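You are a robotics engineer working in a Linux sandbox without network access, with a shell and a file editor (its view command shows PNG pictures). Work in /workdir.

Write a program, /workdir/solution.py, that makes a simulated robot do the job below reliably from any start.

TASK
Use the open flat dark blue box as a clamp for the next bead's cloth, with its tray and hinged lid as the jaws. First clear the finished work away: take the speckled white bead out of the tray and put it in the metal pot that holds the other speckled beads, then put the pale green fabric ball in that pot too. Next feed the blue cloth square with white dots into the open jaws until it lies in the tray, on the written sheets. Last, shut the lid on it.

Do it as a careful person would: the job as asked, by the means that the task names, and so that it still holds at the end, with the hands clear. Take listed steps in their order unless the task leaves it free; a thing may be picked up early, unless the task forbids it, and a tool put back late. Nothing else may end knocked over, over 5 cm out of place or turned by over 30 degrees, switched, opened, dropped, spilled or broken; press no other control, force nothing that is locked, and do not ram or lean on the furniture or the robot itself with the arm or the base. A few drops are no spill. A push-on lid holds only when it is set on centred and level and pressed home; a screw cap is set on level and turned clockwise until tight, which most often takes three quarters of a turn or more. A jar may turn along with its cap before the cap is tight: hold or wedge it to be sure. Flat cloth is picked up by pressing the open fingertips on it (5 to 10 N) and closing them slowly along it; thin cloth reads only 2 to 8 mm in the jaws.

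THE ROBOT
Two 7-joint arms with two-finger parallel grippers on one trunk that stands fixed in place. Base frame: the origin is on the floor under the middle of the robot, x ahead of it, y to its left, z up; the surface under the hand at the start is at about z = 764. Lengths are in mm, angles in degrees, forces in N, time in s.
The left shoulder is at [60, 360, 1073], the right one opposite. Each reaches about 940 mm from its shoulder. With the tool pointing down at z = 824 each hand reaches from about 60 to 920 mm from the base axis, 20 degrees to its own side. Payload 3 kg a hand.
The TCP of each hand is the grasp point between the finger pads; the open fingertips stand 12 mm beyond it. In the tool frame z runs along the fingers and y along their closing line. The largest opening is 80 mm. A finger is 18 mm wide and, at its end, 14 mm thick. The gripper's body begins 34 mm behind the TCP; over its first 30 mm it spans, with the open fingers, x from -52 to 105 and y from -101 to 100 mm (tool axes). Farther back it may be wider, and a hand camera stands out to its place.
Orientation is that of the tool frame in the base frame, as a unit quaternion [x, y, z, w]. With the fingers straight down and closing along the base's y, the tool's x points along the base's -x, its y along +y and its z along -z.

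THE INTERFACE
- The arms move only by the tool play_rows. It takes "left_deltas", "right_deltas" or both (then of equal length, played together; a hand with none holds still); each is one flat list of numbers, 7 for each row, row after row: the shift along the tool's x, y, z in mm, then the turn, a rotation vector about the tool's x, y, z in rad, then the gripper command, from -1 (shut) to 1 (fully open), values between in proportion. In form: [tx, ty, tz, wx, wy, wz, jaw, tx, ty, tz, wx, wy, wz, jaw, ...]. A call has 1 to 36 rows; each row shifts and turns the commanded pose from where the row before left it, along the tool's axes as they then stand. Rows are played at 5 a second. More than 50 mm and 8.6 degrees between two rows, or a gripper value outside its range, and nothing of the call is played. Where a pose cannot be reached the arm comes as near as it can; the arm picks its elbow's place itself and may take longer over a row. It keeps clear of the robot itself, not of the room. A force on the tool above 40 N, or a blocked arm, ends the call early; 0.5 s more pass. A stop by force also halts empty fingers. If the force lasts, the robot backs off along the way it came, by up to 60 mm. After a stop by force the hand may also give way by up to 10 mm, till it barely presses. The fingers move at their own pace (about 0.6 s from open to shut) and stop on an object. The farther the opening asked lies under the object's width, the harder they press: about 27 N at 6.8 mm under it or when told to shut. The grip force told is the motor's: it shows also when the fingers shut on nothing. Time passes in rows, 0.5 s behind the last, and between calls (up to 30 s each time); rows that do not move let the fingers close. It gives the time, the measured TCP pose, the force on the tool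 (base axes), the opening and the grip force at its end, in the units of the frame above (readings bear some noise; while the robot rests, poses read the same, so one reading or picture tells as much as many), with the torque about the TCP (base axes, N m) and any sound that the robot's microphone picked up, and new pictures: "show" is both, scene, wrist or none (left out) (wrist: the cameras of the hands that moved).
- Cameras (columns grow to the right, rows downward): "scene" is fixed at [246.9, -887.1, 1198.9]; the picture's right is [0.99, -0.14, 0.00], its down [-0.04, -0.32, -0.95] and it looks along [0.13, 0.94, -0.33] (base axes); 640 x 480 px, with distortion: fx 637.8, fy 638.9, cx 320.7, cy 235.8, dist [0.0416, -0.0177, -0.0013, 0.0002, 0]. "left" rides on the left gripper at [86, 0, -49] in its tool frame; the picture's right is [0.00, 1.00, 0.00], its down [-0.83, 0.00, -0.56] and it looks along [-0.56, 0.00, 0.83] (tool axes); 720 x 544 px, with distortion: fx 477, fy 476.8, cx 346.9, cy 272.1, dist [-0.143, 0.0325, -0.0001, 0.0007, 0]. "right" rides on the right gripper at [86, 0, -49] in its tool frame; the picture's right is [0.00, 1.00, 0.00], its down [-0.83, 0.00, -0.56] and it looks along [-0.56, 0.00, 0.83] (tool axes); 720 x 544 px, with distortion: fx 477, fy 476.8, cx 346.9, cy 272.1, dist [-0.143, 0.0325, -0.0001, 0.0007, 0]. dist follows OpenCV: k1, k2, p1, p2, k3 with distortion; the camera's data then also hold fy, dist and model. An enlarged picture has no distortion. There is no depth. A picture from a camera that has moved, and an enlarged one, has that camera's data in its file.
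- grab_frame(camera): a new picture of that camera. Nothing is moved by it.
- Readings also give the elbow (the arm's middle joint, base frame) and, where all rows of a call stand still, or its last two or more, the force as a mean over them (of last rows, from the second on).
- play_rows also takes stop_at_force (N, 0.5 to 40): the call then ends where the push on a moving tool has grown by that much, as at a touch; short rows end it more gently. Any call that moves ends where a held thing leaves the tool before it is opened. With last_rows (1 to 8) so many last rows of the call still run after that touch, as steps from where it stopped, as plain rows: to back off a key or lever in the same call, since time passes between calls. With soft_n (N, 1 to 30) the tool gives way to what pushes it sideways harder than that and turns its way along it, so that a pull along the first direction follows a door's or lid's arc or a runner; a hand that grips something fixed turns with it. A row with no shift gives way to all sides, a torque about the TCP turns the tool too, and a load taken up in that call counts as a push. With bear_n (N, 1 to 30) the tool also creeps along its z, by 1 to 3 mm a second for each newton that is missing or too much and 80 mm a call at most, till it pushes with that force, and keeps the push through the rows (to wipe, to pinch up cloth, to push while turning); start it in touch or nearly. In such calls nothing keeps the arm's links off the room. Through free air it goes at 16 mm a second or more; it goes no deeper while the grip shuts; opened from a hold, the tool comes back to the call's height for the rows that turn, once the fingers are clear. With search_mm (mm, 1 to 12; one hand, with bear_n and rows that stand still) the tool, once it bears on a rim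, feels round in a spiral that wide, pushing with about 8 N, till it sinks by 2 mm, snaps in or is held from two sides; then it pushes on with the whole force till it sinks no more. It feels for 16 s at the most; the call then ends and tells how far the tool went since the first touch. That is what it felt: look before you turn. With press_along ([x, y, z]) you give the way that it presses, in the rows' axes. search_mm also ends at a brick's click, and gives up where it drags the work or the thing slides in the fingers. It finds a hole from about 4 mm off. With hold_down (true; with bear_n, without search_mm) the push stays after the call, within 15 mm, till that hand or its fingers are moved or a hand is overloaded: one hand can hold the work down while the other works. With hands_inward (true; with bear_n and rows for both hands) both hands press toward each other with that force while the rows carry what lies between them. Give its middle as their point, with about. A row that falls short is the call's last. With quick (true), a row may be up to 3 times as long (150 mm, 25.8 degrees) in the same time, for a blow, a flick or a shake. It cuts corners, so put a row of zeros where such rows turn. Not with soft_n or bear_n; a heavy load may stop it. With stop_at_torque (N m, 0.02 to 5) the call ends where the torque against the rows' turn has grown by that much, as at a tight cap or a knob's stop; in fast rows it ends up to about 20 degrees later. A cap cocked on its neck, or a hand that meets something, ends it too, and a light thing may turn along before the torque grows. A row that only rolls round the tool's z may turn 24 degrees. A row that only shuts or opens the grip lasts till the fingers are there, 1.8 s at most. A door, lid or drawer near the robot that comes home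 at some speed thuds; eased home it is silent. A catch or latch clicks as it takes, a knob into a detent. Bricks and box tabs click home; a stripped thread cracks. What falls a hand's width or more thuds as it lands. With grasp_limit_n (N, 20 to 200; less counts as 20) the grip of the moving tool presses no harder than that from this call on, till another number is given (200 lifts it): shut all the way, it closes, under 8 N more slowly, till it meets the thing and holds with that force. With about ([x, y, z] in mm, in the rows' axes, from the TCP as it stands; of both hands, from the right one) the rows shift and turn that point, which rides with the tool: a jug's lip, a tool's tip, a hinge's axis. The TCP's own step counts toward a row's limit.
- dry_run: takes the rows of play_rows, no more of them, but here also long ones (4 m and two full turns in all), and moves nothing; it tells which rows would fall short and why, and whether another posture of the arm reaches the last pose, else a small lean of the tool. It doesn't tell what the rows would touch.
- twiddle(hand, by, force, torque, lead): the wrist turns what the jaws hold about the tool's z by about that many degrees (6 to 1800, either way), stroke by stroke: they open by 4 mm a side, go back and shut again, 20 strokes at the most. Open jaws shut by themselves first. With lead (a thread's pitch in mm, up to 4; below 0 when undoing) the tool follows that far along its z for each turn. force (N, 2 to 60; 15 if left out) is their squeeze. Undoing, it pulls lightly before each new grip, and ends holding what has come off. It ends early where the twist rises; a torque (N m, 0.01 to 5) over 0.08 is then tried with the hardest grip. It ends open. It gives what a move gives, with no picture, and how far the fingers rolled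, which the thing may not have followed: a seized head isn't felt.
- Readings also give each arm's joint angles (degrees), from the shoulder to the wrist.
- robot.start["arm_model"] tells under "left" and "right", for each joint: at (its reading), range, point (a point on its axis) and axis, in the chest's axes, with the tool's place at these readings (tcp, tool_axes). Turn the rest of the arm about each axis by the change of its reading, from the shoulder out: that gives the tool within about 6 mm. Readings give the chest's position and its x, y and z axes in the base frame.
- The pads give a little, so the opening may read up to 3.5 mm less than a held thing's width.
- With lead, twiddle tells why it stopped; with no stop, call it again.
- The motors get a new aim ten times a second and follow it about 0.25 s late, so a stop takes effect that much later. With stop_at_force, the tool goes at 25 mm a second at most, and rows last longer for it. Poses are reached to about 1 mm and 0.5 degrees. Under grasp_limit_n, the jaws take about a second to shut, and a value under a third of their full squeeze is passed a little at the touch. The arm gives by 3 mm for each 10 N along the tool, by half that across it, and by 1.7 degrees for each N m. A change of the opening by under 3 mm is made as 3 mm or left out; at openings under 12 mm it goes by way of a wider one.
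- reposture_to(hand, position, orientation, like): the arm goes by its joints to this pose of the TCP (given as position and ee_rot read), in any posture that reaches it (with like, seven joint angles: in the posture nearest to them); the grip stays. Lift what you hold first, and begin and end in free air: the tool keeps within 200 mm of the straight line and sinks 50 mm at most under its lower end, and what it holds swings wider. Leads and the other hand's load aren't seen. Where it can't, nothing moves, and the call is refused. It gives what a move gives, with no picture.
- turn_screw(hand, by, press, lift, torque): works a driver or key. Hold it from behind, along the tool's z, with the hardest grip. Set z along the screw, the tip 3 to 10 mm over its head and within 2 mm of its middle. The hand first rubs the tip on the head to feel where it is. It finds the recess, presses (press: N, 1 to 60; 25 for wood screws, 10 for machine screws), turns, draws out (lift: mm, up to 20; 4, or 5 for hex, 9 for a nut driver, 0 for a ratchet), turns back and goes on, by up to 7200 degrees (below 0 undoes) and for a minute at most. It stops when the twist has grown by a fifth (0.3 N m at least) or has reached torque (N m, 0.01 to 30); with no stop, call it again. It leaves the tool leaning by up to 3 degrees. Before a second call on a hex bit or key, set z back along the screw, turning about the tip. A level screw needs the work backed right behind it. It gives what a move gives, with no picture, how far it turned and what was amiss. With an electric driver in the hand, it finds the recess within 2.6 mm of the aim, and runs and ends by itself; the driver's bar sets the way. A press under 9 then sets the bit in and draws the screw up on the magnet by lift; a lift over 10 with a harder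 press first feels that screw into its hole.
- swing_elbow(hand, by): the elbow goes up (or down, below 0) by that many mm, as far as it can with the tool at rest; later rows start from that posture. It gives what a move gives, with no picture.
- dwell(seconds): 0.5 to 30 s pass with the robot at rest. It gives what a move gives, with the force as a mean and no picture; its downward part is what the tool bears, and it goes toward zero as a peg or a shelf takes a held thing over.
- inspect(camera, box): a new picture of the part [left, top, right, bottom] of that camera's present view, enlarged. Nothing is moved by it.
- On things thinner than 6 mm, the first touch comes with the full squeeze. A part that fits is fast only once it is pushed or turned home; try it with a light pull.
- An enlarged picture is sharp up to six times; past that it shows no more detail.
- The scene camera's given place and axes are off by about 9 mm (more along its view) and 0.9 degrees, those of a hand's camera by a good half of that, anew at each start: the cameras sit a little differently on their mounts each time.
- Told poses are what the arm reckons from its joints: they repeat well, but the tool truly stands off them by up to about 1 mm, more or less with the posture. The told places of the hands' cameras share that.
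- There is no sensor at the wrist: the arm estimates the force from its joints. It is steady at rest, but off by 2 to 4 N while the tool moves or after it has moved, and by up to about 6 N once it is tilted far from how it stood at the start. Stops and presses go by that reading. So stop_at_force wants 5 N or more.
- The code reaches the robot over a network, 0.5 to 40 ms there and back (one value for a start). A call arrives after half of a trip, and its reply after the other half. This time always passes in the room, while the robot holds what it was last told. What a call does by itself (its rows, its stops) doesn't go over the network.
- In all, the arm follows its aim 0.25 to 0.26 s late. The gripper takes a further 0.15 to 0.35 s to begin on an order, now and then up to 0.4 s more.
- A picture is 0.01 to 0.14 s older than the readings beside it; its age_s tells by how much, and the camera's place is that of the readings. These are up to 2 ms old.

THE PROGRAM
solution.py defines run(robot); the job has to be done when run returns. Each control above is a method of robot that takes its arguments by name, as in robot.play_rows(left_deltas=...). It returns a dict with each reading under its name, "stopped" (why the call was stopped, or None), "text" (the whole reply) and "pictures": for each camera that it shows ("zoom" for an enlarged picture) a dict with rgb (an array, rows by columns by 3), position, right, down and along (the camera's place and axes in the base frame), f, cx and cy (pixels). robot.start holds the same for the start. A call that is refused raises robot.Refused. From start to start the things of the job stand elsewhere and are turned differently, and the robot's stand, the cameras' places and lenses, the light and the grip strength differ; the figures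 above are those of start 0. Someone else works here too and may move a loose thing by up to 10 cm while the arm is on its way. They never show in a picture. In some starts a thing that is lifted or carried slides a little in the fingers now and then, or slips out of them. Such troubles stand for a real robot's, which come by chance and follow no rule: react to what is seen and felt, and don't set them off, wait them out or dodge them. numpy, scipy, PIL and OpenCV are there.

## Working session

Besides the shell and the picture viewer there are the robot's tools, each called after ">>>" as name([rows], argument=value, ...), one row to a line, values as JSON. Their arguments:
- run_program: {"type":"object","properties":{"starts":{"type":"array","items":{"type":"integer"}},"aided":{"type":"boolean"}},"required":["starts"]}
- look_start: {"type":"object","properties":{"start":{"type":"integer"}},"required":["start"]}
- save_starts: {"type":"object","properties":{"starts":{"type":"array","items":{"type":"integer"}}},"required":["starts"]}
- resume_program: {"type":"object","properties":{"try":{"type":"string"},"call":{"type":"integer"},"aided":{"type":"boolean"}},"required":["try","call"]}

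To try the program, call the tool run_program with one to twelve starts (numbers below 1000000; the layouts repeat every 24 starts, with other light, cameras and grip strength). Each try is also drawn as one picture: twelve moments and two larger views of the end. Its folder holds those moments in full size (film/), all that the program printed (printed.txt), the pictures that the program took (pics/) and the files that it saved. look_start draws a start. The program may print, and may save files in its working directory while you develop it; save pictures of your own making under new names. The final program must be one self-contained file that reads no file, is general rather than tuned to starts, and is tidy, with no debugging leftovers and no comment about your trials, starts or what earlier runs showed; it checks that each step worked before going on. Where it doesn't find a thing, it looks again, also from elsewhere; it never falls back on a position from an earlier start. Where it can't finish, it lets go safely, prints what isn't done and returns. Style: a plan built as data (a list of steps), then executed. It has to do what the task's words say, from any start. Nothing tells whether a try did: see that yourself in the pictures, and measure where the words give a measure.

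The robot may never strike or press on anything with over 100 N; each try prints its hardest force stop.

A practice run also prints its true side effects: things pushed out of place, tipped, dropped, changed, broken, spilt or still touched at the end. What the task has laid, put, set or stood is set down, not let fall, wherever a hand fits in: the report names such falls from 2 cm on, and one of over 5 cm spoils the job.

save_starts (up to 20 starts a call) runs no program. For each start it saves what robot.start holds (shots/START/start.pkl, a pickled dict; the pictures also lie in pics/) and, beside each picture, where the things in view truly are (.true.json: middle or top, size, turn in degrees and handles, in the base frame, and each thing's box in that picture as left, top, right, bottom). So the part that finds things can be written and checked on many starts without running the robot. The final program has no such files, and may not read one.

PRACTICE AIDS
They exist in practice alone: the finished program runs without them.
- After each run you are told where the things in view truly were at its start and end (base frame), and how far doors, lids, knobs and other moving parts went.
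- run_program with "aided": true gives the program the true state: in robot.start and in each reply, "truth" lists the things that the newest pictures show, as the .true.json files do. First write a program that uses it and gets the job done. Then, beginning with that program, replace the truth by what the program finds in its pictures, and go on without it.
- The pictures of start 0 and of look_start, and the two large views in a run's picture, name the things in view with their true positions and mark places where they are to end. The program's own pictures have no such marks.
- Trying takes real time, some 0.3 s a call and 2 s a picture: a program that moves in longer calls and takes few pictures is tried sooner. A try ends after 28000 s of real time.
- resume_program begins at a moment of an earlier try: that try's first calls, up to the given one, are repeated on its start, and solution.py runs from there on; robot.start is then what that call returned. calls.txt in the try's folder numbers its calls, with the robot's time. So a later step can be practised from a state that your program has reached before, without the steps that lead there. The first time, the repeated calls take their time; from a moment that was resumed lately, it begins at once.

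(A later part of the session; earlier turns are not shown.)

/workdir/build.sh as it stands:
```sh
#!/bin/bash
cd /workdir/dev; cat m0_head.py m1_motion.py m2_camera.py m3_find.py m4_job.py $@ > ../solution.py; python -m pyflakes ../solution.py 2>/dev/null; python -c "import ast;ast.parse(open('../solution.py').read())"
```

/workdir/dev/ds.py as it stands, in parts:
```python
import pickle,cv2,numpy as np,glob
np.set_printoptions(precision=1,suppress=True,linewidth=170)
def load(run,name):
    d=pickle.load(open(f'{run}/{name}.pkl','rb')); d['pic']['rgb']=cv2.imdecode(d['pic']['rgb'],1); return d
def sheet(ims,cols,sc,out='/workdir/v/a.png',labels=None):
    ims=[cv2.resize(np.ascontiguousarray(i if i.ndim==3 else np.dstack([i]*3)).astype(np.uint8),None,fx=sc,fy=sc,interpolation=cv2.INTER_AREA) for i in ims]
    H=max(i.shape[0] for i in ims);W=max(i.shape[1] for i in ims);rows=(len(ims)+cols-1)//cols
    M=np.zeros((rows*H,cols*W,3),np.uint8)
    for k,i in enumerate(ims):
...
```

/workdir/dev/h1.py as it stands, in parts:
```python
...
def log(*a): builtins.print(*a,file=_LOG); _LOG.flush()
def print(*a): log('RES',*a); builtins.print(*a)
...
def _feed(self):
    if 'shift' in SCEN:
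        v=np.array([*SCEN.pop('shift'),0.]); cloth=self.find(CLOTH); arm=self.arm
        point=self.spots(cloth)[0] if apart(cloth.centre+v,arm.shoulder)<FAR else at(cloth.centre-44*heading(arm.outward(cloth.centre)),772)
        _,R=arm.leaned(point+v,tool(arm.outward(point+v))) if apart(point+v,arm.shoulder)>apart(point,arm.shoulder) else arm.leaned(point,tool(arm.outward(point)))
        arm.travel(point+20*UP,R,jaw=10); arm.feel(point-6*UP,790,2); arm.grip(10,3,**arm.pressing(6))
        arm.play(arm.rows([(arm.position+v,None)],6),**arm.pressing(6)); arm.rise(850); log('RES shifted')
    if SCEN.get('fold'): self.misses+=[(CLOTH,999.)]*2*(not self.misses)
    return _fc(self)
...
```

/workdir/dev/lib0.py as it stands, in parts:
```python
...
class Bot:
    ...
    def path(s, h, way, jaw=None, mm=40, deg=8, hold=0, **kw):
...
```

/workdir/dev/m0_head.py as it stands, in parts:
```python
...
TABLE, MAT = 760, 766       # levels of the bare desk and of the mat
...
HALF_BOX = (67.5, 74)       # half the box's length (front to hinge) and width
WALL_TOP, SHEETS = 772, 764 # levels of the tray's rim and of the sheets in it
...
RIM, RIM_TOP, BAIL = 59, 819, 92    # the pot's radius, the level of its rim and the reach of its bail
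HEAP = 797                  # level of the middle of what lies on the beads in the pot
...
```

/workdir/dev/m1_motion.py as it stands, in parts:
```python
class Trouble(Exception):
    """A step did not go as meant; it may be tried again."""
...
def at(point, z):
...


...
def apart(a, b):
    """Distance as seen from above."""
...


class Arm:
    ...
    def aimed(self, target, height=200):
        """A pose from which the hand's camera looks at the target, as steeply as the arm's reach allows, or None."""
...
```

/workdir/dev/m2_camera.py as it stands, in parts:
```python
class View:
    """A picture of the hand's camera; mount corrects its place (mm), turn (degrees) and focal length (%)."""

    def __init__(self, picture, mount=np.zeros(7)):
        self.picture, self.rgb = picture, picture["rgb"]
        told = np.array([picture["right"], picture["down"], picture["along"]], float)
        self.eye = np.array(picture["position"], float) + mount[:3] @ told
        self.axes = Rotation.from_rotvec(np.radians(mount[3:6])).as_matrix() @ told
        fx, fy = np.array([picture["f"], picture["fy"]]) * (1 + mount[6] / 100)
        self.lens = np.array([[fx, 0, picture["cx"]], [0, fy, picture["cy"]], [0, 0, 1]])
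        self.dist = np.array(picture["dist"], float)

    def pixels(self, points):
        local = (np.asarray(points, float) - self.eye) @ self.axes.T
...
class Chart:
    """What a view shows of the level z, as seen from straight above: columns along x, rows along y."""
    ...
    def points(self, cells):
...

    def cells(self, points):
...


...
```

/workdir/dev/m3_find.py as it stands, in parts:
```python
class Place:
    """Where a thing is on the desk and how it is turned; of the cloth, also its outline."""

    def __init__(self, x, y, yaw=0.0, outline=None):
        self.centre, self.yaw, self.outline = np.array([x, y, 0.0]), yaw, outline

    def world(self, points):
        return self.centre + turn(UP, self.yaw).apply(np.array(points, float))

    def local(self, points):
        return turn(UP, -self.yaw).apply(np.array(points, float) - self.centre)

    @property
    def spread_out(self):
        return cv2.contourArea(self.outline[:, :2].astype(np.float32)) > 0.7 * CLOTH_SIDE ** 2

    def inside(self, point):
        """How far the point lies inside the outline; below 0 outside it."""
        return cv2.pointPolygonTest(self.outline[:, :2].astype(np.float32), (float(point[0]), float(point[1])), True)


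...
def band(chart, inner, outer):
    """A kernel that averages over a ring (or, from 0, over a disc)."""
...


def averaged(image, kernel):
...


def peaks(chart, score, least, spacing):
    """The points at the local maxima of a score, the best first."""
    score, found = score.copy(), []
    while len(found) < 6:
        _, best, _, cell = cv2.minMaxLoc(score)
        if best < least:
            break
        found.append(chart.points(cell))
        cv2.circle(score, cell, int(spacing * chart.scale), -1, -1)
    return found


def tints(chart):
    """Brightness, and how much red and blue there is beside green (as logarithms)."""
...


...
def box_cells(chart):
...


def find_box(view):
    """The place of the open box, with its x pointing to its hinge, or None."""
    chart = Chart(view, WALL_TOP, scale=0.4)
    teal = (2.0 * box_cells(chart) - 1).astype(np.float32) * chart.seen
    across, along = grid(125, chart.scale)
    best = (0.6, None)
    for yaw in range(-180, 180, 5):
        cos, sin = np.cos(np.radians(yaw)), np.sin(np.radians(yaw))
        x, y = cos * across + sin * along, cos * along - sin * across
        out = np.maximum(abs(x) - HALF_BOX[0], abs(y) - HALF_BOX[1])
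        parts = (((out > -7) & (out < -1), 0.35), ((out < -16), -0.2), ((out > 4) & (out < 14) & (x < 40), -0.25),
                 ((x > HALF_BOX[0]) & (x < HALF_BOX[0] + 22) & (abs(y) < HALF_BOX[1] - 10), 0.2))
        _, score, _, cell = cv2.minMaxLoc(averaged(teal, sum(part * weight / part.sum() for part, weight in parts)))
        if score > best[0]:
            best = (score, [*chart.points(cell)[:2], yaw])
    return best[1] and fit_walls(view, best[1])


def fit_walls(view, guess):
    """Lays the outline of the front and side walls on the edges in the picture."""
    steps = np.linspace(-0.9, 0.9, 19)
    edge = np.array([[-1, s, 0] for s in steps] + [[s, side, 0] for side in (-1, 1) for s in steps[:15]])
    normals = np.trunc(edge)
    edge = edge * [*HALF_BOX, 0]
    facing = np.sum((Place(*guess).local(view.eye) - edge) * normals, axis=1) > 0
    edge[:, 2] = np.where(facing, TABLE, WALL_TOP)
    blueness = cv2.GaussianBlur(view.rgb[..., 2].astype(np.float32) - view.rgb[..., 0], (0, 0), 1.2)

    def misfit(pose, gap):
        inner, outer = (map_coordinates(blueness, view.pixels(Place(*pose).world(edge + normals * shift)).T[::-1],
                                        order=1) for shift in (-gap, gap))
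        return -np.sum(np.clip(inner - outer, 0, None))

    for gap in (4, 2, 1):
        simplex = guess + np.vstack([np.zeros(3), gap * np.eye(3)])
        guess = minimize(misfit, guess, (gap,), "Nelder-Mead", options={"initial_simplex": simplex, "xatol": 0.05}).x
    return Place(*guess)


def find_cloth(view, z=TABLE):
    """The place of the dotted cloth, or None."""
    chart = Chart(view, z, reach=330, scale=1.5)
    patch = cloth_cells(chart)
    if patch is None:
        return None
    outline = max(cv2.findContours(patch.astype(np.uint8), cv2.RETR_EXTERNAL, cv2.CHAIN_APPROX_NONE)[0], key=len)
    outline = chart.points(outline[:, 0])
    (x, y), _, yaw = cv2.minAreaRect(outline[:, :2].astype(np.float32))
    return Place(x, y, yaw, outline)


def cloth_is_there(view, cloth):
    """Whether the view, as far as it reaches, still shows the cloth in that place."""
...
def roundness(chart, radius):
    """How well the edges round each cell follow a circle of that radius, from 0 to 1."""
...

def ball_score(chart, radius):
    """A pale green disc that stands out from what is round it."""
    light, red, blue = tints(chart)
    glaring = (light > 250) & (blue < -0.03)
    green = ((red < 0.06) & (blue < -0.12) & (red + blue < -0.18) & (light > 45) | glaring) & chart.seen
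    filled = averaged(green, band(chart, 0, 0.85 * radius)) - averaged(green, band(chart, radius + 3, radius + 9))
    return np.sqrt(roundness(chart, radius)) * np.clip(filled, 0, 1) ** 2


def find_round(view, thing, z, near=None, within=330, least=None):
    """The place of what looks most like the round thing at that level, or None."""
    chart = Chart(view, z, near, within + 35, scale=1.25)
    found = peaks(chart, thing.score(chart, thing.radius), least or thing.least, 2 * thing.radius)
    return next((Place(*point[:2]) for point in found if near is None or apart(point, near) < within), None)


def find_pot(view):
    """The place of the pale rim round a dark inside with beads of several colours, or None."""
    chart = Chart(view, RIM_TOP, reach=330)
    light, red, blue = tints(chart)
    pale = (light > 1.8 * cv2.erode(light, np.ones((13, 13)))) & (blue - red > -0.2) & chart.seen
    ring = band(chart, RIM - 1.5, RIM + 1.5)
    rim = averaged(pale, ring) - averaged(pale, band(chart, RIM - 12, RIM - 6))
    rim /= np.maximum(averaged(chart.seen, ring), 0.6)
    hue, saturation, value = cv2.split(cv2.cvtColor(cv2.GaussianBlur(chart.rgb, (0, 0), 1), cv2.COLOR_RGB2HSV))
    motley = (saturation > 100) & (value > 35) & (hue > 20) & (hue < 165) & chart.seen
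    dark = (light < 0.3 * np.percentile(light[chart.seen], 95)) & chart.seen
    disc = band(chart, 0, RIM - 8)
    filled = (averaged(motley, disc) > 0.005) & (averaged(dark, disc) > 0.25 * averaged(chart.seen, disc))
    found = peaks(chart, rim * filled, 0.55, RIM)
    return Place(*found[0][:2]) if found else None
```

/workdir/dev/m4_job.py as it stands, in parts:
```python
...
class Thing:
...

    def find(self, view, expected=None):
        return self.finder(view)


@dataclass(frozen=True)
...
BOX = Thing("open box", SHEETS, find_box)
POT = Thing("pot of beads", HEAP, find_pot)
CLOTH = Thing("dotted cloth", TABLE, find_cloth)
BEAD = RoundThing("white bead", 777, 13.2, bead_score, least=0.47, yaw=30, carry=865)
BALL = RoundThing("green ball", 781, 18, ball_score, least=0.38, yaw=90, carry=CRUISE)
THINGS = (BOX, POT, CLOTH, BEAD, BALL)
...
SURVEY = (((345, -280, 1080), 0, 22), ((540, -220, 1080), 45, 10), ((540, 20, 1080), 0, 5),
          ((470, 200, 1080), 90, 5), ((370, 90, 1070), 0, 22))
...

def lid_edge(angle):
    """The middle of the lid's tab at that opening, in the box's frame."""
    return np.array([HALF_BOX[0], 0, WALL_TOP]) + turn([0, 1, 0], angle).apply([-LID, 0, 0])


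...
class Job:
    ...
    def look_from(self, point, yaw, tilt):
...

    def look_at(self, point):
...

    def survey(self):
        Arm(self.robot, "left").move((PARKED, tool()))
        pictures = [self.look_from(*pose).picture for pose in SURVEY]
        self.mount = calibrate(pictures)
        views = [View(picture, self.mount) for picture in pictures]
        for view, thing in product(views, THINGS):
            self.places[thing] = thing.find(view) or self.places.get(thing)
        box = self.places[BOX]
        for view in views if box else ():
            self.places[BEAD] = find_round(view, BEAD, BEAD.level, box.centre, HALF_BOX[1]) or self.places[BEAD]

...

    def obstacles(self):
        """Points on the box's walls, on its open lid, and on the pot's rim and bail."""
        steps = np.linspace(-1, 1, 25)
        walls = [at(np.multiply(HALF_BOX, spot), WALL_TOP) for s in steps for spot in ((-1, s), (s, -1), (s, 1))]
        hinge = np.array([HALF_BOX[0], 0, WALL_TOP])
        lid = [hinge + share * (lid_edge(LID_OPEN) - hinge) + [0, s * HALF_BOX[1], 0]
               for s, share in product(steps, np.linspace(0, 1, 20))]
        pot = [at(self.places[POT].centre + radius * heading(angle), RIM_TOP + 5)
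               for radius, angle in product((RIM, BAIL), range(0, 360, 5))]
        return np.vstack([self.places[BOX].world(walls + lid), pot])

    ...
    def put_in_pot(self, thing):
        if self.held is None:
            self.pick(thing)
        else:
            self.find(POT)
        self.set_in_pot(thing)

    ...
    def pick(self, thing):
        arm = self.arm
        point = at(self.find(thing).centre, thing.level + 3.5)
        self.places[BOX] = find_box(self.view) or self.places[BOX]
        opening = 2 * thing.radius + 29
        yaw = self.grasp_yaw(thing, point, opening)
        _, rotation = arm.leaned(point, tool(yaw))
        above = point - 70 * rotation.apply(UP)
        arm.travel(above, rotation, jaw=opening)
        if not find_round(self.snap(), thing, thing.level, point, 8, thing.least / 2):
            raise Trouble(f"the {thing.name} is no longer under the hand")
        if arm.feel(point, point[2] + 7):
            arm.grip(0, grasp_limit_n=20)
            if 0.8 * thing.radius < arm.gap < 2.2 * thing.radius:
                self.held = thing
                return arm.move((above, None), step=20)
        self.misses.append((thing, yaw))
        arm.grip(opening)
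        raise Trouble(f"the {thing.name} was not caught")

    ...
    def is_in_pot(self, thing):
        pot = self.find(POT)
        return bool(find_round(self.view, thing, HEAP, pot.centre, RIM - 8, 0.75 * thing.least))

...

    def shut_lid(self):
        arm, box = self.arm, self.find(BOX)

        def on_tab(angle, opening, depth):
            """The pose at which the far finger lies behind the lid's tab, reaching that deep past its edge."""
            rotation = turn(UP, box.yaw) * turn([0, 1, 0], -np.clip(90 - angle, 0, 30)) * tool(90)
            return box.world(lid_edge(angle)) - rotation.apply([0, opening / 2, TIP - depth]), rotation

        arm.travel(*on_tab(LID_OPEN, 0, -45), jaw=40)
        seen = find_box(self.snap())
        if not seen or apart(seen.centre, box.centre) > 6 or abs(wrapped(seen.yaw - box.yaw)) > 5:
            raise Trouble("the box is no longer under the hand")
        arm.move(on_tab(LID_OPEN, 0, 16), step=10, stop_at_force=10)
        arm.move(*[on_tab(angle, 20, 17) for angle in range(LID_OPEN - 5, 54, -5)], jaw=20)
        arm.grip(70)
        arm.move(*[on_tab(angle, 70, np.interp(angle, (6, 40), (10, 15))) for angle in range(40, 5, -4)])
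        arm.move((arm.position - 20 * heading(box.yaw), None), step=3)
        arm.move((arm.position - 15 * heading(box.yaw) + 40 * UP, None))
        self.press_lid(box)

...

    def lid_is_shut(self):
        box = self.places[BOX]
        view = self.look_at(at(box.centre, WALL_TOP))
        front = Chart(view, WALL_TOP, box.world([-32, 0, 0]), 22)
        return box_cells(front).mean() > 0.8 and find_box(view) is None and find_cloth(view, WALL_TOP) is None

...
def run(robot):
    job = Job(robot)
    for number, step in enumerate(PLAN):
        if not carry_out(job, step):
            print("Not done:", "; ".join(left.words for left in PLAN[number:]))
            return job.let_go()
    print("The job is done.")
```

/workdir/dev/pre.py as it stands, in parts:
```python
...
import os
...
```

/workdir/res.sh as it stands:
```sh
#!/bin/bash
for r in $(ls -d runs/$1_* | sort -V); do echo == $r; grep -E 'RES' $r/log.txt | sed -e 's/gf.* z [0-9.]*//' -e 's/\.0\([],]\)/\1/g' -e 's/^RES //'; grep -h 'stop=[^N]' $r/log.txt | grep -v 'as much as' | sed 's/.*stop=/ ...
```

View /workdir/v/a.png

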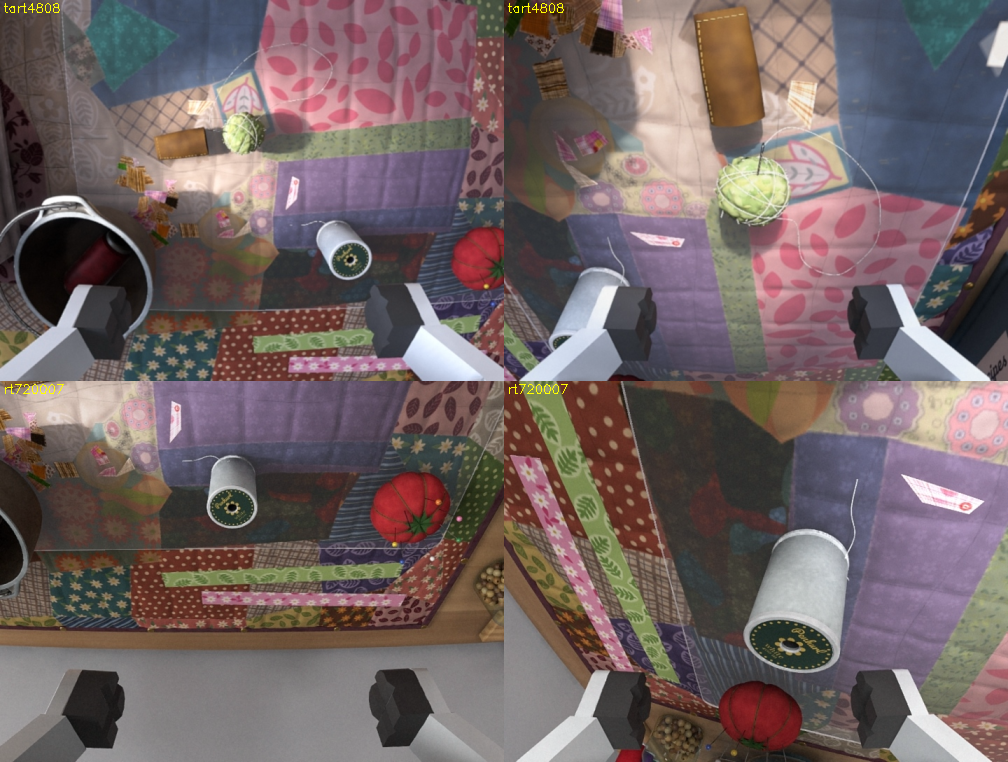

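```bash
cd /workdir/dev && cat > aud.py <<'EOF'
from pre import *
from multiprocessing import Pool
import sys
cv2.setNumThreads(1)
def Yof(r): return {0:170,9:170,1:70,3:70,4:70,8:70}.get(int(r.split('start')[-1])%24,120)
def aug(rgb,seed):
    if seed==0: return rgb
    g=np.random.default_rng(seed); x=rgb.astype(np.float32)/255
    x=x**g.uniform(0.85,1.18)*g.uniform(0.7,1.25)*np.array([g.uniform(.94,1.06),1,g.uniform(.94,1.06)])
    s=g.uniform(0,1.0)
    if s>0.3: x=cv2.GaussianBlur(x,(0,0),s)
    return np.clip(x*255+g.normal(0,g.uniform(0,3),x.shape),0,255).astype(np.uint8)
def runs():
    seen={}
    for r in sorted(glob.glob('/workdir/runs/0[1-9]*')):
        if os.path.exists(r+'/c013.pkl') and 'mount' in load(r,'c013'): seen[r.split('start')[-1]]=r
    return list(seen.values())
def views(r,seed,ns=(3,5,7,9,11)):
    m=load(r,'c013')['mount']
    for n in ns:
        p=load(r,f'c{n:03d}')['pic']; p['rgb']=aug(p['rgb'],seed and seed*1000+int(r.split('start')[-1])%997); yield n,View(p,m)
def job(a):
    r,seed=a; Y=Yof(r); out=[]
    for n,v in views(r,seed):
        for thing,true in ((BALL,(655,Y-139)),(BEAD,(388,Y-29))):
            ch=Chart(v,thing.level,None,365,scale=1.25); s=thing.score(ch,thing.radius); light,red,blue=tints(ch); d=band(ch,0,0.8*thing.radius)
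            for p in peaks(ch,s,0.12,2*thing.radius):
                x,y=np.round(ch.cells(p)).astype(int); k=d.shape[0]//2
                if min(x,y)<k or max(x,y)>=s.shape[0]-k: continue
                w=lambda im: im[y-k:y+k+1,x-k:x+k+1][d>0]
                out.append((thing.name,r[-10:],seed,n,apart(p,true)<15,(int(p[0]),int(p[1]-Y)),float(s[y,x]),np.median(w(light))/np.median(light[ch.seen]),np.median(w(light)),np.median(w(red)),np.median(w(blue))))
    return out
if __name__=='__main__':
    R=runs(); print(len(R))
    with Pool(2) as P: O=sum(P.map(job,[(r,s) for r in R for s in (0,1,2)]),[])
    pickle.dump(O,open('/tmp/aud.pkl','wb'))
EOF
cat > aud2.py <<'EOF'
import pickle,numpy as np
O=pickle.load(open('/tmp/aud.pkl','rb'))
for name in ('green ball','white bead'):
    print(name); T=[o for o in O if o[0]==name and o[4]]; F=[o for o in O if o[0]==name and not o[4]]
    best={}
    for o in T: best[o[1:3]]=max(best.get(o[1:3],0),o[6])
    print(' runs',len(best),'best true per run: lowest',np.round(sorted(best.values())[:8],2))
    for k,l in enumerate(('score','rel','light','red','blue')): print('  true',l,np.round(np.percentile([o[6+k] for o in T if o[6]>0.3],[0,5,50,95,100]),2))
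    cl={}
    for o in F: cl.setdefault((round(o[5][0]/60)*60,round(o[5][1]/60)*60),[]).append(o)
    for c,L in sorted(cl.items(),key=lambda kv:-max(o[6] for o in kv[1]))[:9]:
        o=max(L,key=lambda o:o[6]); print('  false',len(L),o[1:4],o[5],np.round(o[6:],2),'rel max %.2f'%max(q[7] for q in L))
EOF
time python aud.py && python aud2.py
```

```text
27
green ball
 runs 81 best true per run: lowest [0.17 0.25 0.34 0.35 0.38 0.39 0.41 0.45]
  true score [0.3  0.39 0.57 0.65 0.7 ]
  true rel [1.62 1.79 2.08 2.46 2.58]
  true light [111.75 120.49 168.18 226.34 257.76]
  true red [-0.18 -0.12 -0.05 -0.01  0.02]
  true blue [-0.42 -0.37 -0.29 -0.2  -0.13]
  false 43 ('tart720007', 0, 7) (787, -43) [ 0.68  0.75 65.22 -0.15 -0.24] rel max 0.89
  false 8 ('start40012', 1, 5) (869, -387) [ 0.41  0.91 77.06 -0.   -0.34] rel max 1.03
  false 115 ('_start1009', 1, 9) (742, 174) [ 0.4   0.65 75.56 -0.21 -0.39] rel max 0.92
  false 88 ('9_start104', 0, 7) (787, 168) [ 0.35  0.68 55.21 -0.11 -0.51] rel max 0.82
  false 2 ('tart720007', 2, 5) (448, 31) [ 3.3000e-01  2.1900e+00  2.5557e+02  1.0000e-02 -4.0000e-02] rel max 2.45
  false 89 ('27_start49', 2, 9) (645, 56) [ 3.000e-01  1.080e+00  8.018e+01 -6.000e-02 -2.200e-01] rel max 1.23
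  false 90 ('_start4808', 1, 9) (516, 97) [ 0.29  0.74 73.75 -0.09 -0.38] rel max 0.96
  false 7 ('0_start100', 2, 5) (872, -388) [ 2.7000e-01  9.6000e-01  1.2716e+02  3.0000e-02 -4.1000e-01] rel max 1.01
  false 13 ('tart480006', 1, 9) (635, 171) [ 2.5000e-01  1.0300e+00  1.2211e+02  2.0000e-02 -3.2000e-01] rel max 1.21
white bead
 runs 81 best true per run: lowest [0.47 0.51 0.52 0.54 0.54 0.54 0.54 0.54]
  true score [0.31 0.46 0.58 0.67 0.73]
  true rel [1.02 1.18 1.58 2.   2.67]
  true light [ 86.53 101.32 151.75 205.5  238.94]
  true red [-0.09 -0.06  0.01  0.09  0.12]
  true blue [-0.14 -0.09  0.02  0.09  0.12]
  false 19 ('_start1009', 1, 9) (779, 348) [ 6.1000e-01  2.2400e+00  2.5826e+02 -3.0000e-02  0.0000e+00] rel max 2.96
  false 18 ('tart480006', 0, 7) (805, -377) [4.700e-01 8.400e-01 6.634e+01 1.000e-01 5.000e-02] rel max 1.37
  false 161 ('tart840010', 1, 7) (657, 171) [4.7000e-01 1.3100e+00 1.0407e+02 2.0000e-02 1.0000e-02] rel max 1.42
  false 7 ('_start5021', 1, 11) (205, 3) [ 0.46  0.71 68.35  0.08 -0.08] rel max 1.27
  false 3 ('_start4808', 1, 7) (788, -55) [ 4.400e-01  9.900e-01  8.495e+01  1.000e-02 -1.400e-01] rel max 0.99
  false 13 ('tart720007', 2, 11) (203, -123) [4.300e-01 7.500e-01 9.235e+01 7.000e-02 1.000e-02] rel max 1.30
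  false 18 ('_start1009', 2, 5) (518, -6) [ 4.300e-01  8.400e-01  6.759e+01  2.000e-02 -1.000e-02] rel max 0.98
  false 124 ('tart480006', 2, 7) (656, -156) [ 4.000e-01  1.340e+00  9.016e+01 -2.000e-02 -8.000e-02] rel max 2.66
  false 63 ('tart600006', 2, 7) (646, -121) [ 4.0000e-01  1.0600e+00  1.0039e+02 -4.0000e-02 -8.0000e-02] rel max 2.28
real	1m53.367s
user	3m19.718s
sys	0m10.584s
```

```bash
cd /workdir/dev && cat > t.py <<'EOF'
from aud import *
O=pickle.load(open('/tmp/aud.pkl','rb'))
best={}
for o in O:
    if o[0]=='green ball' and o[4] and o[6]>best.get(o[1:3],(0,)*7)[6]: best[o[1:3]]=o
for o in sorted(best.values(),key=lambda o:o[6])[:7]: print(o[1:4],np.round(o[6:],2))
print('real',np.round(sorted(o[6] for k,o in best.items() if k[1]==0)[:5],2))
# ball brightness relative to the picture in close views
rel={}
for r in runs():
    for f in sorted(glob.glob(r+'/c*.pkl'))[5:]:
        d=load(r,os.path.basename(f)[:-4]); st=d['stack']; v=View(d['pic'],d['mount'])
        kind='pot' if 'is_in_pot' in st else 'hover' if st[1]=='pick' else 'above' if 'pick' in st else None
        if not kind: continue
        if kind=='pot': p=find_pot(v); p=p and find_round(v,BALL,HEAP,p.centre,RIM-8,0.25); z=HEAP
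        else: p=find_round(v,BALL,781,np.array([655.,Yof(r)-139,0]),15,0.2); z=781
        if p:
            ch=Chart(v,z,p.centre,12); rel.setdefault(kind,[]).append((np.median(ch.rgb[...,1])/np.median(v.rgb[...,1]),np.percentile(ch.rgb[...,1],25)/np.median(v.rgb[...,1])))
for k,x in rel.items(): print(k,len(x),np.round(np.percentile(x,[0,10,50,100],axis=0).T,2).tolist())
EOF
python t.py
```

```text
('_start4808', 1, 7) [  0.2   1.9 158.6   0.   -0.2]
('9_start104', 2, 7) [  0.2   2.1 119.3   0.   -0.2]
('9_start104', 1, 7) [  0.3   1.8 117.4  -0.   -0.2]
('27_start48', 2, 7) [  0.3   2.2 252.3   0.   -0.2]
('0_start100', 2, 5) [  0.4   2.  257.8  -0.1  -0.1]
('tart600006', 2, 7) [  0.4   2.2 208.2  -0.1  -0.3]
('8_start147', 2, 7) [  0.4   1.9 137.6  -0.   -0.3]
real [0.5 0.5 0.6 0.6 0.6]
above 27 [[2.16, 2.18, 2.31, 2.43], [1.54, 1.55, 1.62, 1.78]]
hover 27 [[2.13, 2.18, 2.38, 2.58], [2.0, 2.04, 2.16, 2.33]]
pot 26 [[0.94, 1.01, 1.1, 1.31], [0.72, 0.78, 0.85, 1.07]]
```

```bash
cd /workdir/dev && python - <<'EOF'
s=open('m3_find.py').read()
old=s[s.index("def ball_score"):s.index("def find_pot")]
new='''def ball_score(chart, radius):
    """A pale green disc that stands out from what is round it."""
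    light, red, blue = tints(chart)
    glaring = (light > 250) & (blue < -0.03)
    green = ((red < 0.08) & (blue < -0.1) & (red + blue < -0.13) & (light > 45) | glaring) & chart.seen
    disc, ring = band(chart, 0, 0.85 * radius), band(chart, radius + 3, radius + 9)
    filled = averaged(green, disc) - averaged(green, ring)
    pale = averaged(light, disc) / np.minimum(averaged(light, ring), np.median(chart.view.rgb[..., 1]) + 4)
    return np.sqrt(roundness(chart, radius)) * np.clip(filled, 0, 1) ** 2 * np.clip(2 * (pale - 0.9), 0, 1)


def find_round(view, thing, z, near=None, within=330, strict=1.0):
    """The place of what looks most like the round thing at that level, or None."""
    chart = Chart(view, z, near, within + 35, scale=1.25)
    found = peaks(chart, thing.score(chart, thing.radius), strict * thing.least, 2 * thing.radius)
    return next((place for place in found if near is None or apart(place.centre, near) < within), None)


'''
s=s.replace(old,new)
s=s.replace('''    """Where a thing is on the desk and how it is turned; of the cloth, also its outline."""

    def __init__(self, x, y, yaw=0.0, outline=None):
        self.centre, self.yaw, self.outline = np.array([x, y, 0.0]), yaw, outline
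''','''    """Where a thing is on the desk, how it is turned and how well it was seen; of the cloth, also its outline."""

    def __init__(self, x, y, yaw=0.0, score=0.0, outline=None):
        self.centre, self.yaw, self.score, self.outline = np.array([x, y, 0.0]), yaw, score, outline
''')
s=s.replace('"""The points at the local maxima of a score, the best first."""','"""The places at the local maxima of a score, the best first."""')
s=s.replace("found.append(chart.points(cell))","found.append(Place(*chart.points(cell)[:2], score=best))")
s=s.replace('''    found = peaks(chart, rim * filled, 0.55, RIM)
    return Place(*found[0][:2]) if found else None''','''    return next(iter(peaks(chart, rim * filled, 0.55, RIM)), None)''')
s=s.replace("    return best[1] and fit_walls(view, best[1])","    return best[1] and Place(*fit_walls(view, best[1]), score=best[0])")
s=s.replace('''    return Place(*guess)


def find_cloth''','''    return guess


def find_cloth''')
s=s.replace('"""Lays the outline of the front and side walls on the edges in the picture."""','"""The (x, y, yaw) that lays the outline of the front and side walls on the edges in the picture."""')
s=s.replace("    return Place(x, y, yaw, outline)","    return Place(x, y, yaw, patch.mean(), outline)")
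open('m3_find.py','w').write(s)

s=open('m4_job.py').read()
s=s.replace('''    def find(self, view, expected=None):
        return self.finder(view)
''','''    def glimpse(self, view):
        return self.finder(view)

    def find(self, view, expected):
        return self.finder(view)
''')
s=s.replace('''    def find(self, view, expected=None):
        there = expected and find_round(view, self, self.level, expected.centre, 20, 0.75 * self.least)
        return there or find_round(view, self, self.level)
''','''    def glimpse(self, view):
        return find_round(view, self, self.level, strict=0.6)

    def find(self, view, expected):
        return find_round(view, self, self.level, expected.centre, 20, 0.8) or find_round(view, self, self.level)
''')
old=s[s.index("        for view, thing in product(views, THINGS):"):s.index("    def obstacles")]
new='''        self.places = {thing: likeliest(map(thing.glimpse, views)) for thing in THINGS}
        if self.places[BOX]:
            tray = self.places[BOX].centre, HALF_BOX[1]
            self.places[BEAD] = likeliest(find_round(view, BEAD, BEAD.level, *tray, 0.6) for view in views)

    def knows_the_desk(self):
        return all(self.places[thing] or self.find(thing) for thing in THINGS)

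    def leads(self, thing):
        """Where the thing may be: where it was last seen, then where a look over the desk shows it."""
        yield from ranked([self.places[thing]])
        yield from ranked([thing.glimpse(self.look_from(*pose)) for pose in SURVEY])

    def find(self, thing):
        """Finds the thing afresh from straight above."""
        for place in self.leads(thing):
            for _ in range(3):
                if not (place and self.arm.aimed(at(place.centre, thing.level))):
                    break
                aim, place = place, thing.find(self.look_at(at(place.centre, thing.level)), place)
                if place and apart(place.centre, aim.centre) < 25:
                    self.places[thing] = place
                    return place
        raise Trouble(f"the {thing.name} is nowhere to be seen")

'''
s=s.replace(old,new)
s=s.replace('''def lid_edge(angle):''','''def ranked(places):
    return sorted(filter(None, places), key=lambda place: -place.score)


def likeliest(places):
    return next(iter(ranked(places)), None)


def lid_edge(angle):''')
s=s.replace("point, 8, thing.least / 2)","point, 8, 0.5)")
s=s.replace("RIM - 8, 0.75 * thing.least))","RIM - 8, 0.75))")
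open('m4_job.py','w').write(s)

s=open('aud.py').read()
s=s.replace("for p in peaks(ch,s,0.12,2*thing.radius):","for p in [q.centre for q in peaks(ch,s,0.12,2*thing.radius)]:")
s=s.replace("((BALL,(655,Y-139)),(BEAD,(388,Y-29)))","((BALL,(655,Y-139)),)")
open('aud.py','w').write(s)
EOF
sed -i "s/for name in ('green ball','white bead')/np.set_printoptions(suppress=True)\nfor name in ('green ball',)/" aud2.py; python aud.py && python aud2.py
```

```text
27
green ball
 runs 81 best true per run: lowest [0.35 0.4  0.41 0.43 0.45 0.48 0.48 0.49]
  true score [0.31 0.39 0.57 0.66 0.71]
  true rel [1.62 1.82 2.08 2.45 2.58]
  true light [113.67 122.74 167.56 225.77 257.76]
  true red [-0.18 -0.12 -0.05 -0.    0.03]
  true blue [-0.42 -0.37 -0.29 -0.2  -0.13]
  false 2 ('tart720007', 2, 5) (448, 31) [  0.33   2.19 255.57   0.01  -0.04] rel max 2.45
  false 1 ('_start7015', 1, 7) (452, 42) [  0.23   2.27 259.     0.    -0.03] rel max 2.27
  false 13 ('30_start97', 1, 7) (781, -55) [ 0.19  1.06 87.09 -0.08 -0.26] rel max 1.07
  false 17 ('tart600006', 2, 9) (650, -13) [  0.18   1.38 143.02  -0.13  -0.19] rel max 1.67
  false 60 ('6_start168', 0, 9) (657, -58) [  0.18   1.71 126.53  -0.04  -0.17] rel max 1.97
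  false 1 ('tart720007', 2, 11) (440, -42) [  0.17   2.08 254.96   0.02  -0.04] rel max 2.08
  false 1 ('tart720007', 2, 9) (372, 44) [  0.16   2.49 257.19   0.01  -0.04] rel max 2.49
  false 1 ('tart480006', 1, 7) (570, 167) [  0.15   1.2  126.44   0.05  -0.3 ] rel max 1.20
  false 12 ('start40012', 0, 9) (645, 53) [ 0.15  1.18 98.79 -0.13 -0.16] rel max 1.22
```

```bash
cd /workdir/dev && cat > aud3.py <<'EOF'
from aud import *
POTS={0:(271,-281),1:(333,-426),2:(385,-292),3:(330,-231),4:(306,-409),5:(374,-109),6:(344,-88),7:(390,-101),8:(335,-367),9:(386,-252),10:(377,-335),11:(361,-165)}
def job(a):
    r,seed=a; Y=Yof(r); S=int(r.split('start')[-1]); out=[]; tag=(r[14:],seed)
    true={BOX:(410,Y),POT:POTS[S%24],CLOTH:(370,Y+220),BEAD:(388,Y-29),BALL:(655,Y-139)}
    V=[v for n,v in views(r,seed)]
    for t in THINGS:
        p=likeliest(map(t.glimpse,V))
        if t is BEAD: p=likeliest(find_round(v,BEAD,BEAD.level,at(true[BOX],0),74,0.6) for v in V)
        out.append(('survey '+t.name,tag,bool(p) and apart(p.centre,true[t])<15,p.score if p else 0))
    done='The job is done' in open(r+'/log.txt').read() and 'RES shifted' not in open(r+'/log.txt').read() and 'SLIP' not in open(r+'/log.txt').read()
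    if not done: return out
    npot=0; last=None
    for f in sorted(glob.glob(r+'/c*.pkl'))[5:]:
        d=load(r,os.path.basename(f)[:-4]); st=d['stack']; d['pic']['rgb']=aug(d['pic']['rgb'],seed and seed*1000+S%997); v=View(d['pic'],d['mount']); tg=tag+(f[-8:-4],)
        t=BALL if v.eye[0]>540 else BEAD
        def rec(name,p,true,tol): out.append((name,tg,bool(p) and apart(p.centre,true)<tol,p.score if p else 0))
        if st[1]=='pick': rec('hover '+t.name,find_round(v,t,t.level,at(true[t],0),8,0.5),true[t],8)
        elif 'pick' in st: rec('above '+t.name,t.find(v,Place(*true[t])),true[t],4)
        elif st[1]=='set_in_pot': rec('hover pot',find_pot(v),true[POT],8)
        elif 'is_in_pot' in st:
            p=find_pot(v); rec('above pot',p,true[POT],8); t=(BEAD,BALL)[min(npot,1)]; npot+=1
            if p: rec('in pot '+t.name,find_round(v,t,HEAP,p.centre,RIM-8,0.75),true[POT],60)
        elif st[1]=='shut_lid': rec('hover box',find_box(v),true[BOX],5)
        elif 'shut_lid' in st:
            b=find_box(v); rec('above box, cloth in',b,true[BOX],4); c=find_cloth(v,MAT)
            if b: out.append(('cloth in tray',tg,bool(c) and bool(np.all(abs(b.local(c.outline)[:,:2])<HALF_BOX)),c.score if c else 0))
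        elif 'lid_is_shut' in st:
            m=box_cells(Chart(v,WALL_TOP,np.array([378.,Y,0]),22)).mean()
            out.append(('lid shut',tg,m>0.8 and find_box(v) is None and find_cloth(v,WALL_TOP) is None,m))
        elif st[1]=='touch':
            c=find_cloth(last); out.append(('hover cloth',tg,bool(c) and bool(cloth_is_there(v,c)),0))
        elif st[2]=='find' and v.eye[1]<Y+100 and v.eye[0]<450: rec('above box',find_box(v),true[BOX],4)
        last=v
    return out
if __name__=='__main__':
    with Pool(2) as P: O=sum(P.map(job,[(r,s) for r in runs() for s in (0,3,4)]),[])
    G={}
    for o in O: G.setdefault(o[0],[]).append(o)
    for k,L in G.items():
        print(k,len(L),'min real %.2f'%min(o[3] for o in L if o[1][1]==0),'p5 aug %.2f'%np.percentile([o[3] for o in L if o[1][1]],5),'FAIL',[(o[1],round(o[3],2)) for o in L if not o[2]][:6],sum(not o[2] for o in L))
EOF
time python aud3.py
```

```text
survey open box 81 min real 0.71 p5 aug 0.77 FAIL [(('027_start50', 3), 0)] 1
survey pot of beads 81 min real 0.87 p5 aug 0.89 FAIL [] 0
survey dotted cloth 81 min real 0.02 p5 aug 0.02 FAIL [] 0
survey white bead 81 min real 0.54 p5 aug 0.54 FAIL [] 0
survey green ball 81 min real 0.51 p5 aug 0.46 FAIL [] 0
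above white bead 60 min real 0.50 p5 aug 0.52 FAIL [] 0
hover white bead 60 min real 0.52 p5 aug 0.52 FAIL [] 0
hover pot 120 min real 0.62 p5 aug 0.72 FAIL [(('029_start96', 3, 'c035'), 0)] 1
above pot 120 min real 0.57 p5 aug 0.74 FAIL [(('031_start360005', 3, 'c041'), 0), (('031_start360005', 4, 'c041'), 0)] 2
in pot white bead 60 min real 0.51 p5 aug 0.56 FAIL [] 0
above green ball 60 min real 0.66 p5 aug 0.60 FAIL [] 0
hover green ball 60 min real 0.44 p5 aug 0.38 FAIL [] 0
in pot green ball 58 min real 0.61 p5 aug 0.62 FAIL [] 0
above box 138 min real 0.72 p5 aug 0.88 FAIL [(('031_start240002', 3, 'c063'), 0)] 1
above box, cloth in 60 min real 0.91 p5 aug 0.88 FAIL [(('031_start240002', 3, 'c065'), 0)] 1
cloth in tray 59 min real 0.00 p5 aug 0.00 FAIL [] 0
lid shut 60 min real 1.00 p5 aug 1.00 FAIL [] 0
hover box 39 min real 0.76 p5 aug 0.69 FAIL [(('031_start240002', 3, 'c067'), 0)] 1
hover cloth 45 min real 0.00 p5 aug 0.00 FAIL [] 0
numpy/_core/fromnumeric.py:3860: RuntimeWarning: Mean of empty slice.
  return _methods._mean(a, axis=axis, dtype=dtype,
numpy/_core/_methods.py:144: RuntimeWarning: invalid value encountered in divide
  ret = ret.dtype.type(ret / rcount)

real	5m44.365s
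user	9m59.144s
sys	0m38.594s
```

```bash
cd /workdir/dev && cat > t.py <<'EOF'
from aud import *
for r in runs():
    Y=Yof(r)
    for f in sorted(glob.glob(r+'/c*.pkl'))[5:6]:
        d=load(r,os.path.basename(f)[:-4]); v=View(d['pic'],d['mount']); ch=Chart(v,WALL_TOP,np.array([410.,Y,0]),130); l,red,blue=tints(ch)
        P=ch.points(np.stack(np.meshgrid(np.arange(260),np.arange(260)),-1))-[410,Y,0]; out=np.maximum(abs(P[...,0])-67.5,abs(P[...,1])-74)
        m=lambda k:'%.2f/%.2f'%(np.median(red[k&ch.seen]),np.median((blue-red)[k&ch.seen]))
        print(r[-7:],'wall',m((out>-6)&(out<-1)),'lid',m((P[...,0]>75)&(P[...,0]<90)&(abs(P[...,1])<60)),'paper',m(out<-16),'desk',m((out>5)&(out<14)&(P[...,0]<40)))
ims=[]
v=cv('031_start360005',41); ims.append(v.rgb)
chart = Chart(v, RIM_TOP, np.array([374.,-109,0]),reach=110,scale=1); light, red, blue = tints(chart)
pale = (light > 1.8 * cv2.erode(light, np.ones((13, 13)))) & (blue - red > -0.2) & chart.seen
ims+= [cv2.resize(chart.rgb,None,fx=2.4,fy=2.4),cv2.resize(pale.astype(np.uint8)*255,None,fx=2.4,fy=2.4)]
sheet(ims,3,0.6)
EOF
python t.py
```

```text
tart147 wall -0.26/0.42 lid -0.27/0.41 paper -0.03/0.04 desk 0.20/-0.44
art1009 wall -0.23/0.42 lid -0.22/0.39 paper -0.01/0.04 desk 0.23/-0.46
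tart168 wall -0.22/0.41 lid -0.22/0.40 paper -0.00/0.05 desk 0.23/-0.43
art2018 wall -0.21/0.34 lid -0.23/0.35 paper -0.00/0.00 desk 0.23/-0.51
art3003 wall -0.24/0.42 lid -0.26/0.42 paper -0.02/0.05 desk 0.20/-0.43
rt40012 wall -0.31/0.49 lid -0.30/0.45 paper -0.07/0.09 desk 0.17/-0.42
art5021 wall -0.18/0.28 lid -0.18/0.26 paper 0.05/-0.09 desk 0.29/-0.58
t600006 wall -0.27/0.47 lid -0.28/0.47 paper -0.04/0.09 desk 0.19/-0.39
art7015 wall -0.21/0.33 lid -0.21/0.32 paper 0.02/-0.03 desk 0.26/-0.53
start48 wall -0.17/0.27 lid -0.20/0.30 paper 0.04/-0.07 desk 0.27/-0.56
start49 wall -0.21/0.34 lid -0.21/0.32 paper 0.01/-0.01 desk 0.24/-0.51
start50 wall -0.28/0.49 lid -0.28/0.47 paper -0.05/0.10 desk 0.18/-0.38
start75 wall -0.19/0.36 lid -0.20/0.34 paper 0.03/-0.02 desk 0.26/-0.51
tart100 wall -0.26/0.47 lid -0.27/0.47 paper -0.04/0.10 desk 0.19/-0.38
tart104 wall -0.18/0.33 lid -0.19/0.35 paper 0.03/-0.03 desk 0.27/-0.52
tart105 wall -0.17/0.30 lid -0.18/0.31 paper 0.04/-0.04 desk 0.28/-0.56
start96 wall -0.18/0.30 lid -0.18/0.31 paper 0.04/-0.06 desk 0.27/-0.55
start97 wall -0.21/0.31 lid -0.21/0.31 paper 0.02/-0.06 desk 0.26/-0.59
start99 wall -0.26/0.46 lid -0.26/0.45 paper -0.02/0.06 desk 0.21/-0.44
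t120003 wall -0.22/0.34 lid -0.22/0.31 paper 0.02/-0.04 desk 0.25/-0.56
t240002 wall -0.27/0.51 lid -0.27/0.50 paper -0.04/0.13 desk 0.19/-0.36
t360005 wall -0.31/0.52 lid -0.32/0.51 paper -0.08/0.13 desk 0.15/-0.32
t480006 wall -0.26/0.51 lid -0.27/0.50 paper -0.03/0.11 desk 0.21/-0.37
art4808 wall -0.23/0.41 lid -0.23/0.39 paper -0.01/0.05 desk 0.22/-0.46
t720007 wall -0.20/0.28 lid -0.21/0.29 paper 0.03/-0.07 desk 0.27/-0.59
t840010 wall -0.28/0.47 lid -0.29/0.47 paper -0.05/0.09 desk 0.18/-0.39
t960011 wall -0.17/0.30 lid -0.20/0.33 paper 0.03/-0.03 desk 0.26/-0.50
```

View /workdir/v/a.png

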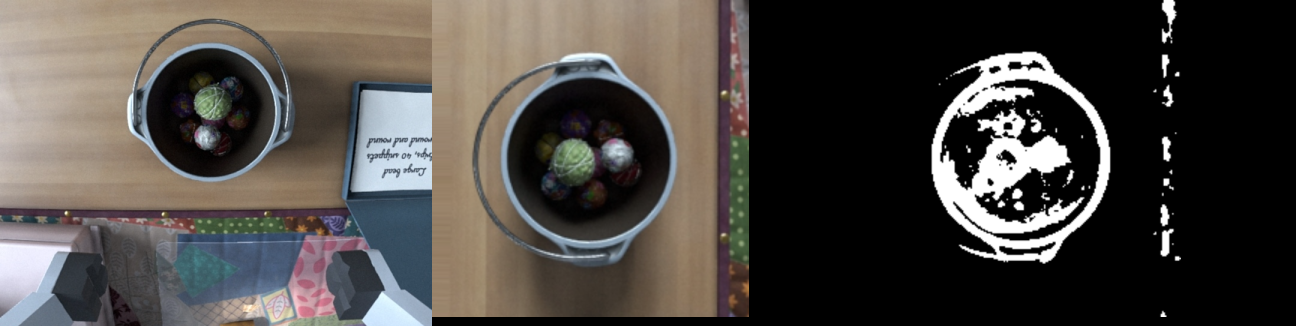

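```bash
cd /workdir/dev && python - <<'EOF'
s=open('m2_camera.py').read()
s=s.replace('''    """A picture of the hand's camera; mount corrects its place (mm), turn (degrees) and focal length (%)."""

    def __init__(self, picture, mount=np.zeros(7)):
        self.picture, self.rgb = picture, picture["rgb"]
''','''    """A picture of the hand's camera.

    mount corrects the camera's place (mm), turn (degrees) and focal length (%); gains correct its colour cast.
    """

    def __init__(self, picture, mount=np.zeros(7), gains=np.ones(3)):
        self.picture = picture
        self.rgb = np.clip(picture["rgb"] * gains + 0.5, 0, 255).astype(np.uint8)
''')
s+='''

def white_balance(pictures):
    """The gains of red, green and blue that make the bright, nearly grey parts of the pictures grey."""
    colours = np.vstack([picture["rgb"][::4, ::4].reshape(-1, 3) for picture in pictures]) + 1.0
    colours = colours[(colours[:, 1] > np.percentile(colours[:, 1], 85)) & (colours.max(axis=1) < 250)]
    casts, cast = np.log(colours / colours[:, 1:2]), np.zeros(3)
    for within in (0.2, 0.15, 0.1):
        grey = casts[np.linalg.norm(casts - cast, axis=1) < within]
        cast = np.median(grey, axis=0) if len(grey) else cast
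    return np.exp(-cast)
'''
open('m2_camera.py','w').write(s)
EOF
cat > t.py <<'EOF'
from aud import *
A=[]
for r in runs():
  for seed in (0,3,4):
    Y=Yof(r); g=white_balance([v.picture for n,v in views(r,seed)]); S=int(r.split('start')[-1])
    d=load(r,'c013'); d['pic']['rgb']=aug(d['pic']['rgb'],seed and seed*1000+S%997); row=[]
    for gg in (np.ones(3),g):
        v=View(d['pic'],d['mount'],gg); ch=Chart(v,WALL_TOP,np.array([410.,Y,0]),130); l,red,blue=tints(ch)
        P=ch.points(np.stack(np.meshgrid(np.arange(260),np.arange(260)),-1))-[410,Y,0]; out=np.maximum(abs(P[...,0])-67.5,abs(P[...,1])-74)
        for k in ((out>-6)&(out<-1),out<-16,(out>5)&(out<14)&(P[...,0]<40)): row+=[np.median(red[k&ch.seen]),np.median((blue-red)[k&ch.seen])]
    A.append(row)
A=np.array(A); np.set_printoptions(precision=2)
for f in (np.min,np.median,np.max): print(f(A,0)[:6],f(A,0)[6:])
EOF
python t.py
```

```text
[-0.34  0.21 -0.1  -0.14  0.13 -0.71] [-0.35  0.3  -0.14 -0.04  0.06 -0.64]
[-0.22  0.38 -0.    0.01  0.24 -0.5 ] [-0.23  0.37 -0.   -0.01  0.23 -0.5 ]
[-0.12  0.61  0.09  0.2   0.34 -0.26] [-0.18  0.62  0.01  0.19  0.28 -0.14]
```

```bash
cd /workdir/dev && cat > t.py <<'EOF'
from aud import *
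def est(C,pct,radii,top=250):
    C=C[C.max(1)<top]; C=C[C.min(1)>np.percentile(C.min(1),pct)]
    casts,cast=np.log(C/C[:,1:2]),np.zeros(3)
    for w in radii:
        g=casts[np.linalg.norm(casts-cast,axis=1)<w]; cast=np.median(g,0) if len(g) else cast
    return cast
V={'p97':lambda C:est(C,97,(9,)),'p98':lambda C:est(C,98,(9,)),'p99':lambda C:est(C,99,(9,)),'p95.2':lambda C:est(C,95,(.2,.15)),'p97.2':lambda C:est(C,97,(.2,)),'mean':lambda C:np.log(C.mean(0)/C.mean(0)[1])}
R={k:[] for k in V}
for r in runs():
  for seed in (0,3,4):
    Y=Yof(r); C=np.vstack([v.picture['rgb'][::4,::4].reshape(-1,3) for n,v in views(r,seed)])+1.; S=int(r.split('start')[-1])
    d=load(r,'c013'); d['pic']['rgb']=aug(d['pic']['rgb'],seed and seed*1000+S%997)
    v=View(d['pic'],d['mount']); ch=Chart(v,WALL_TOP,np.array([410.,Y,0]),130); l,red,blue=tints(ch)
    P=ch.points(np.stack(np.meshgrid(np.arange(260),np.arange(260)),-1))-[410,Y,0]; out=np.maximum(abs(P[...,0])-67.5,abs(P[...,1])-74)
    x=np.array([[np.median(red[k&ch.seen]),np.median((blue-red)[k&ch.seen])] for k in ((out>-6)&(out<-1),out<-16)])
    for k,f in V.items():
        c=f(C); R[k].append((x-[c[0],c[2]-c[0]]).ravel())
np.set_printoptions(precision=2)
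for k,A in R.items(): print(k,np.min(A,0),np.median(A,0),np.max(A,0))
EOF
python t.py
```

```text
p97 [-0.34  0.27 -0.09 -0.07] [-0.23  0.36 -0.   -0.01] [-0.18  0.54  0.03  0.1 ]
p98 [-0.34  0.24 -0.09 -0.12] [-0.23  0.37 -0.   -0.01] [-0.17  0.57  0.05  0.13]
p99 [-0.34  0.21 -0.1  -0.13] [-0.22  0.36  0.   -0.01] [-0.15  0.58  0.06  0.13]
p95.2 [-0.33  0.29 -0.11 -0.04] [-0.23  0.37 -0.   -0.01] [-0.19  0.53  0.01  0.12]
p97.2 [-0.34  0.27 -0.09 -0.07] [-0.23  0.36 -0.   -0.01] [-0.18  0.54  0.03  0.1 ]
mean [-0.42  0.5  -0.17  0.12] [-0.36  0.59 -0.14  0.22] [-0.31  0.7  -0.11  0.28]
```

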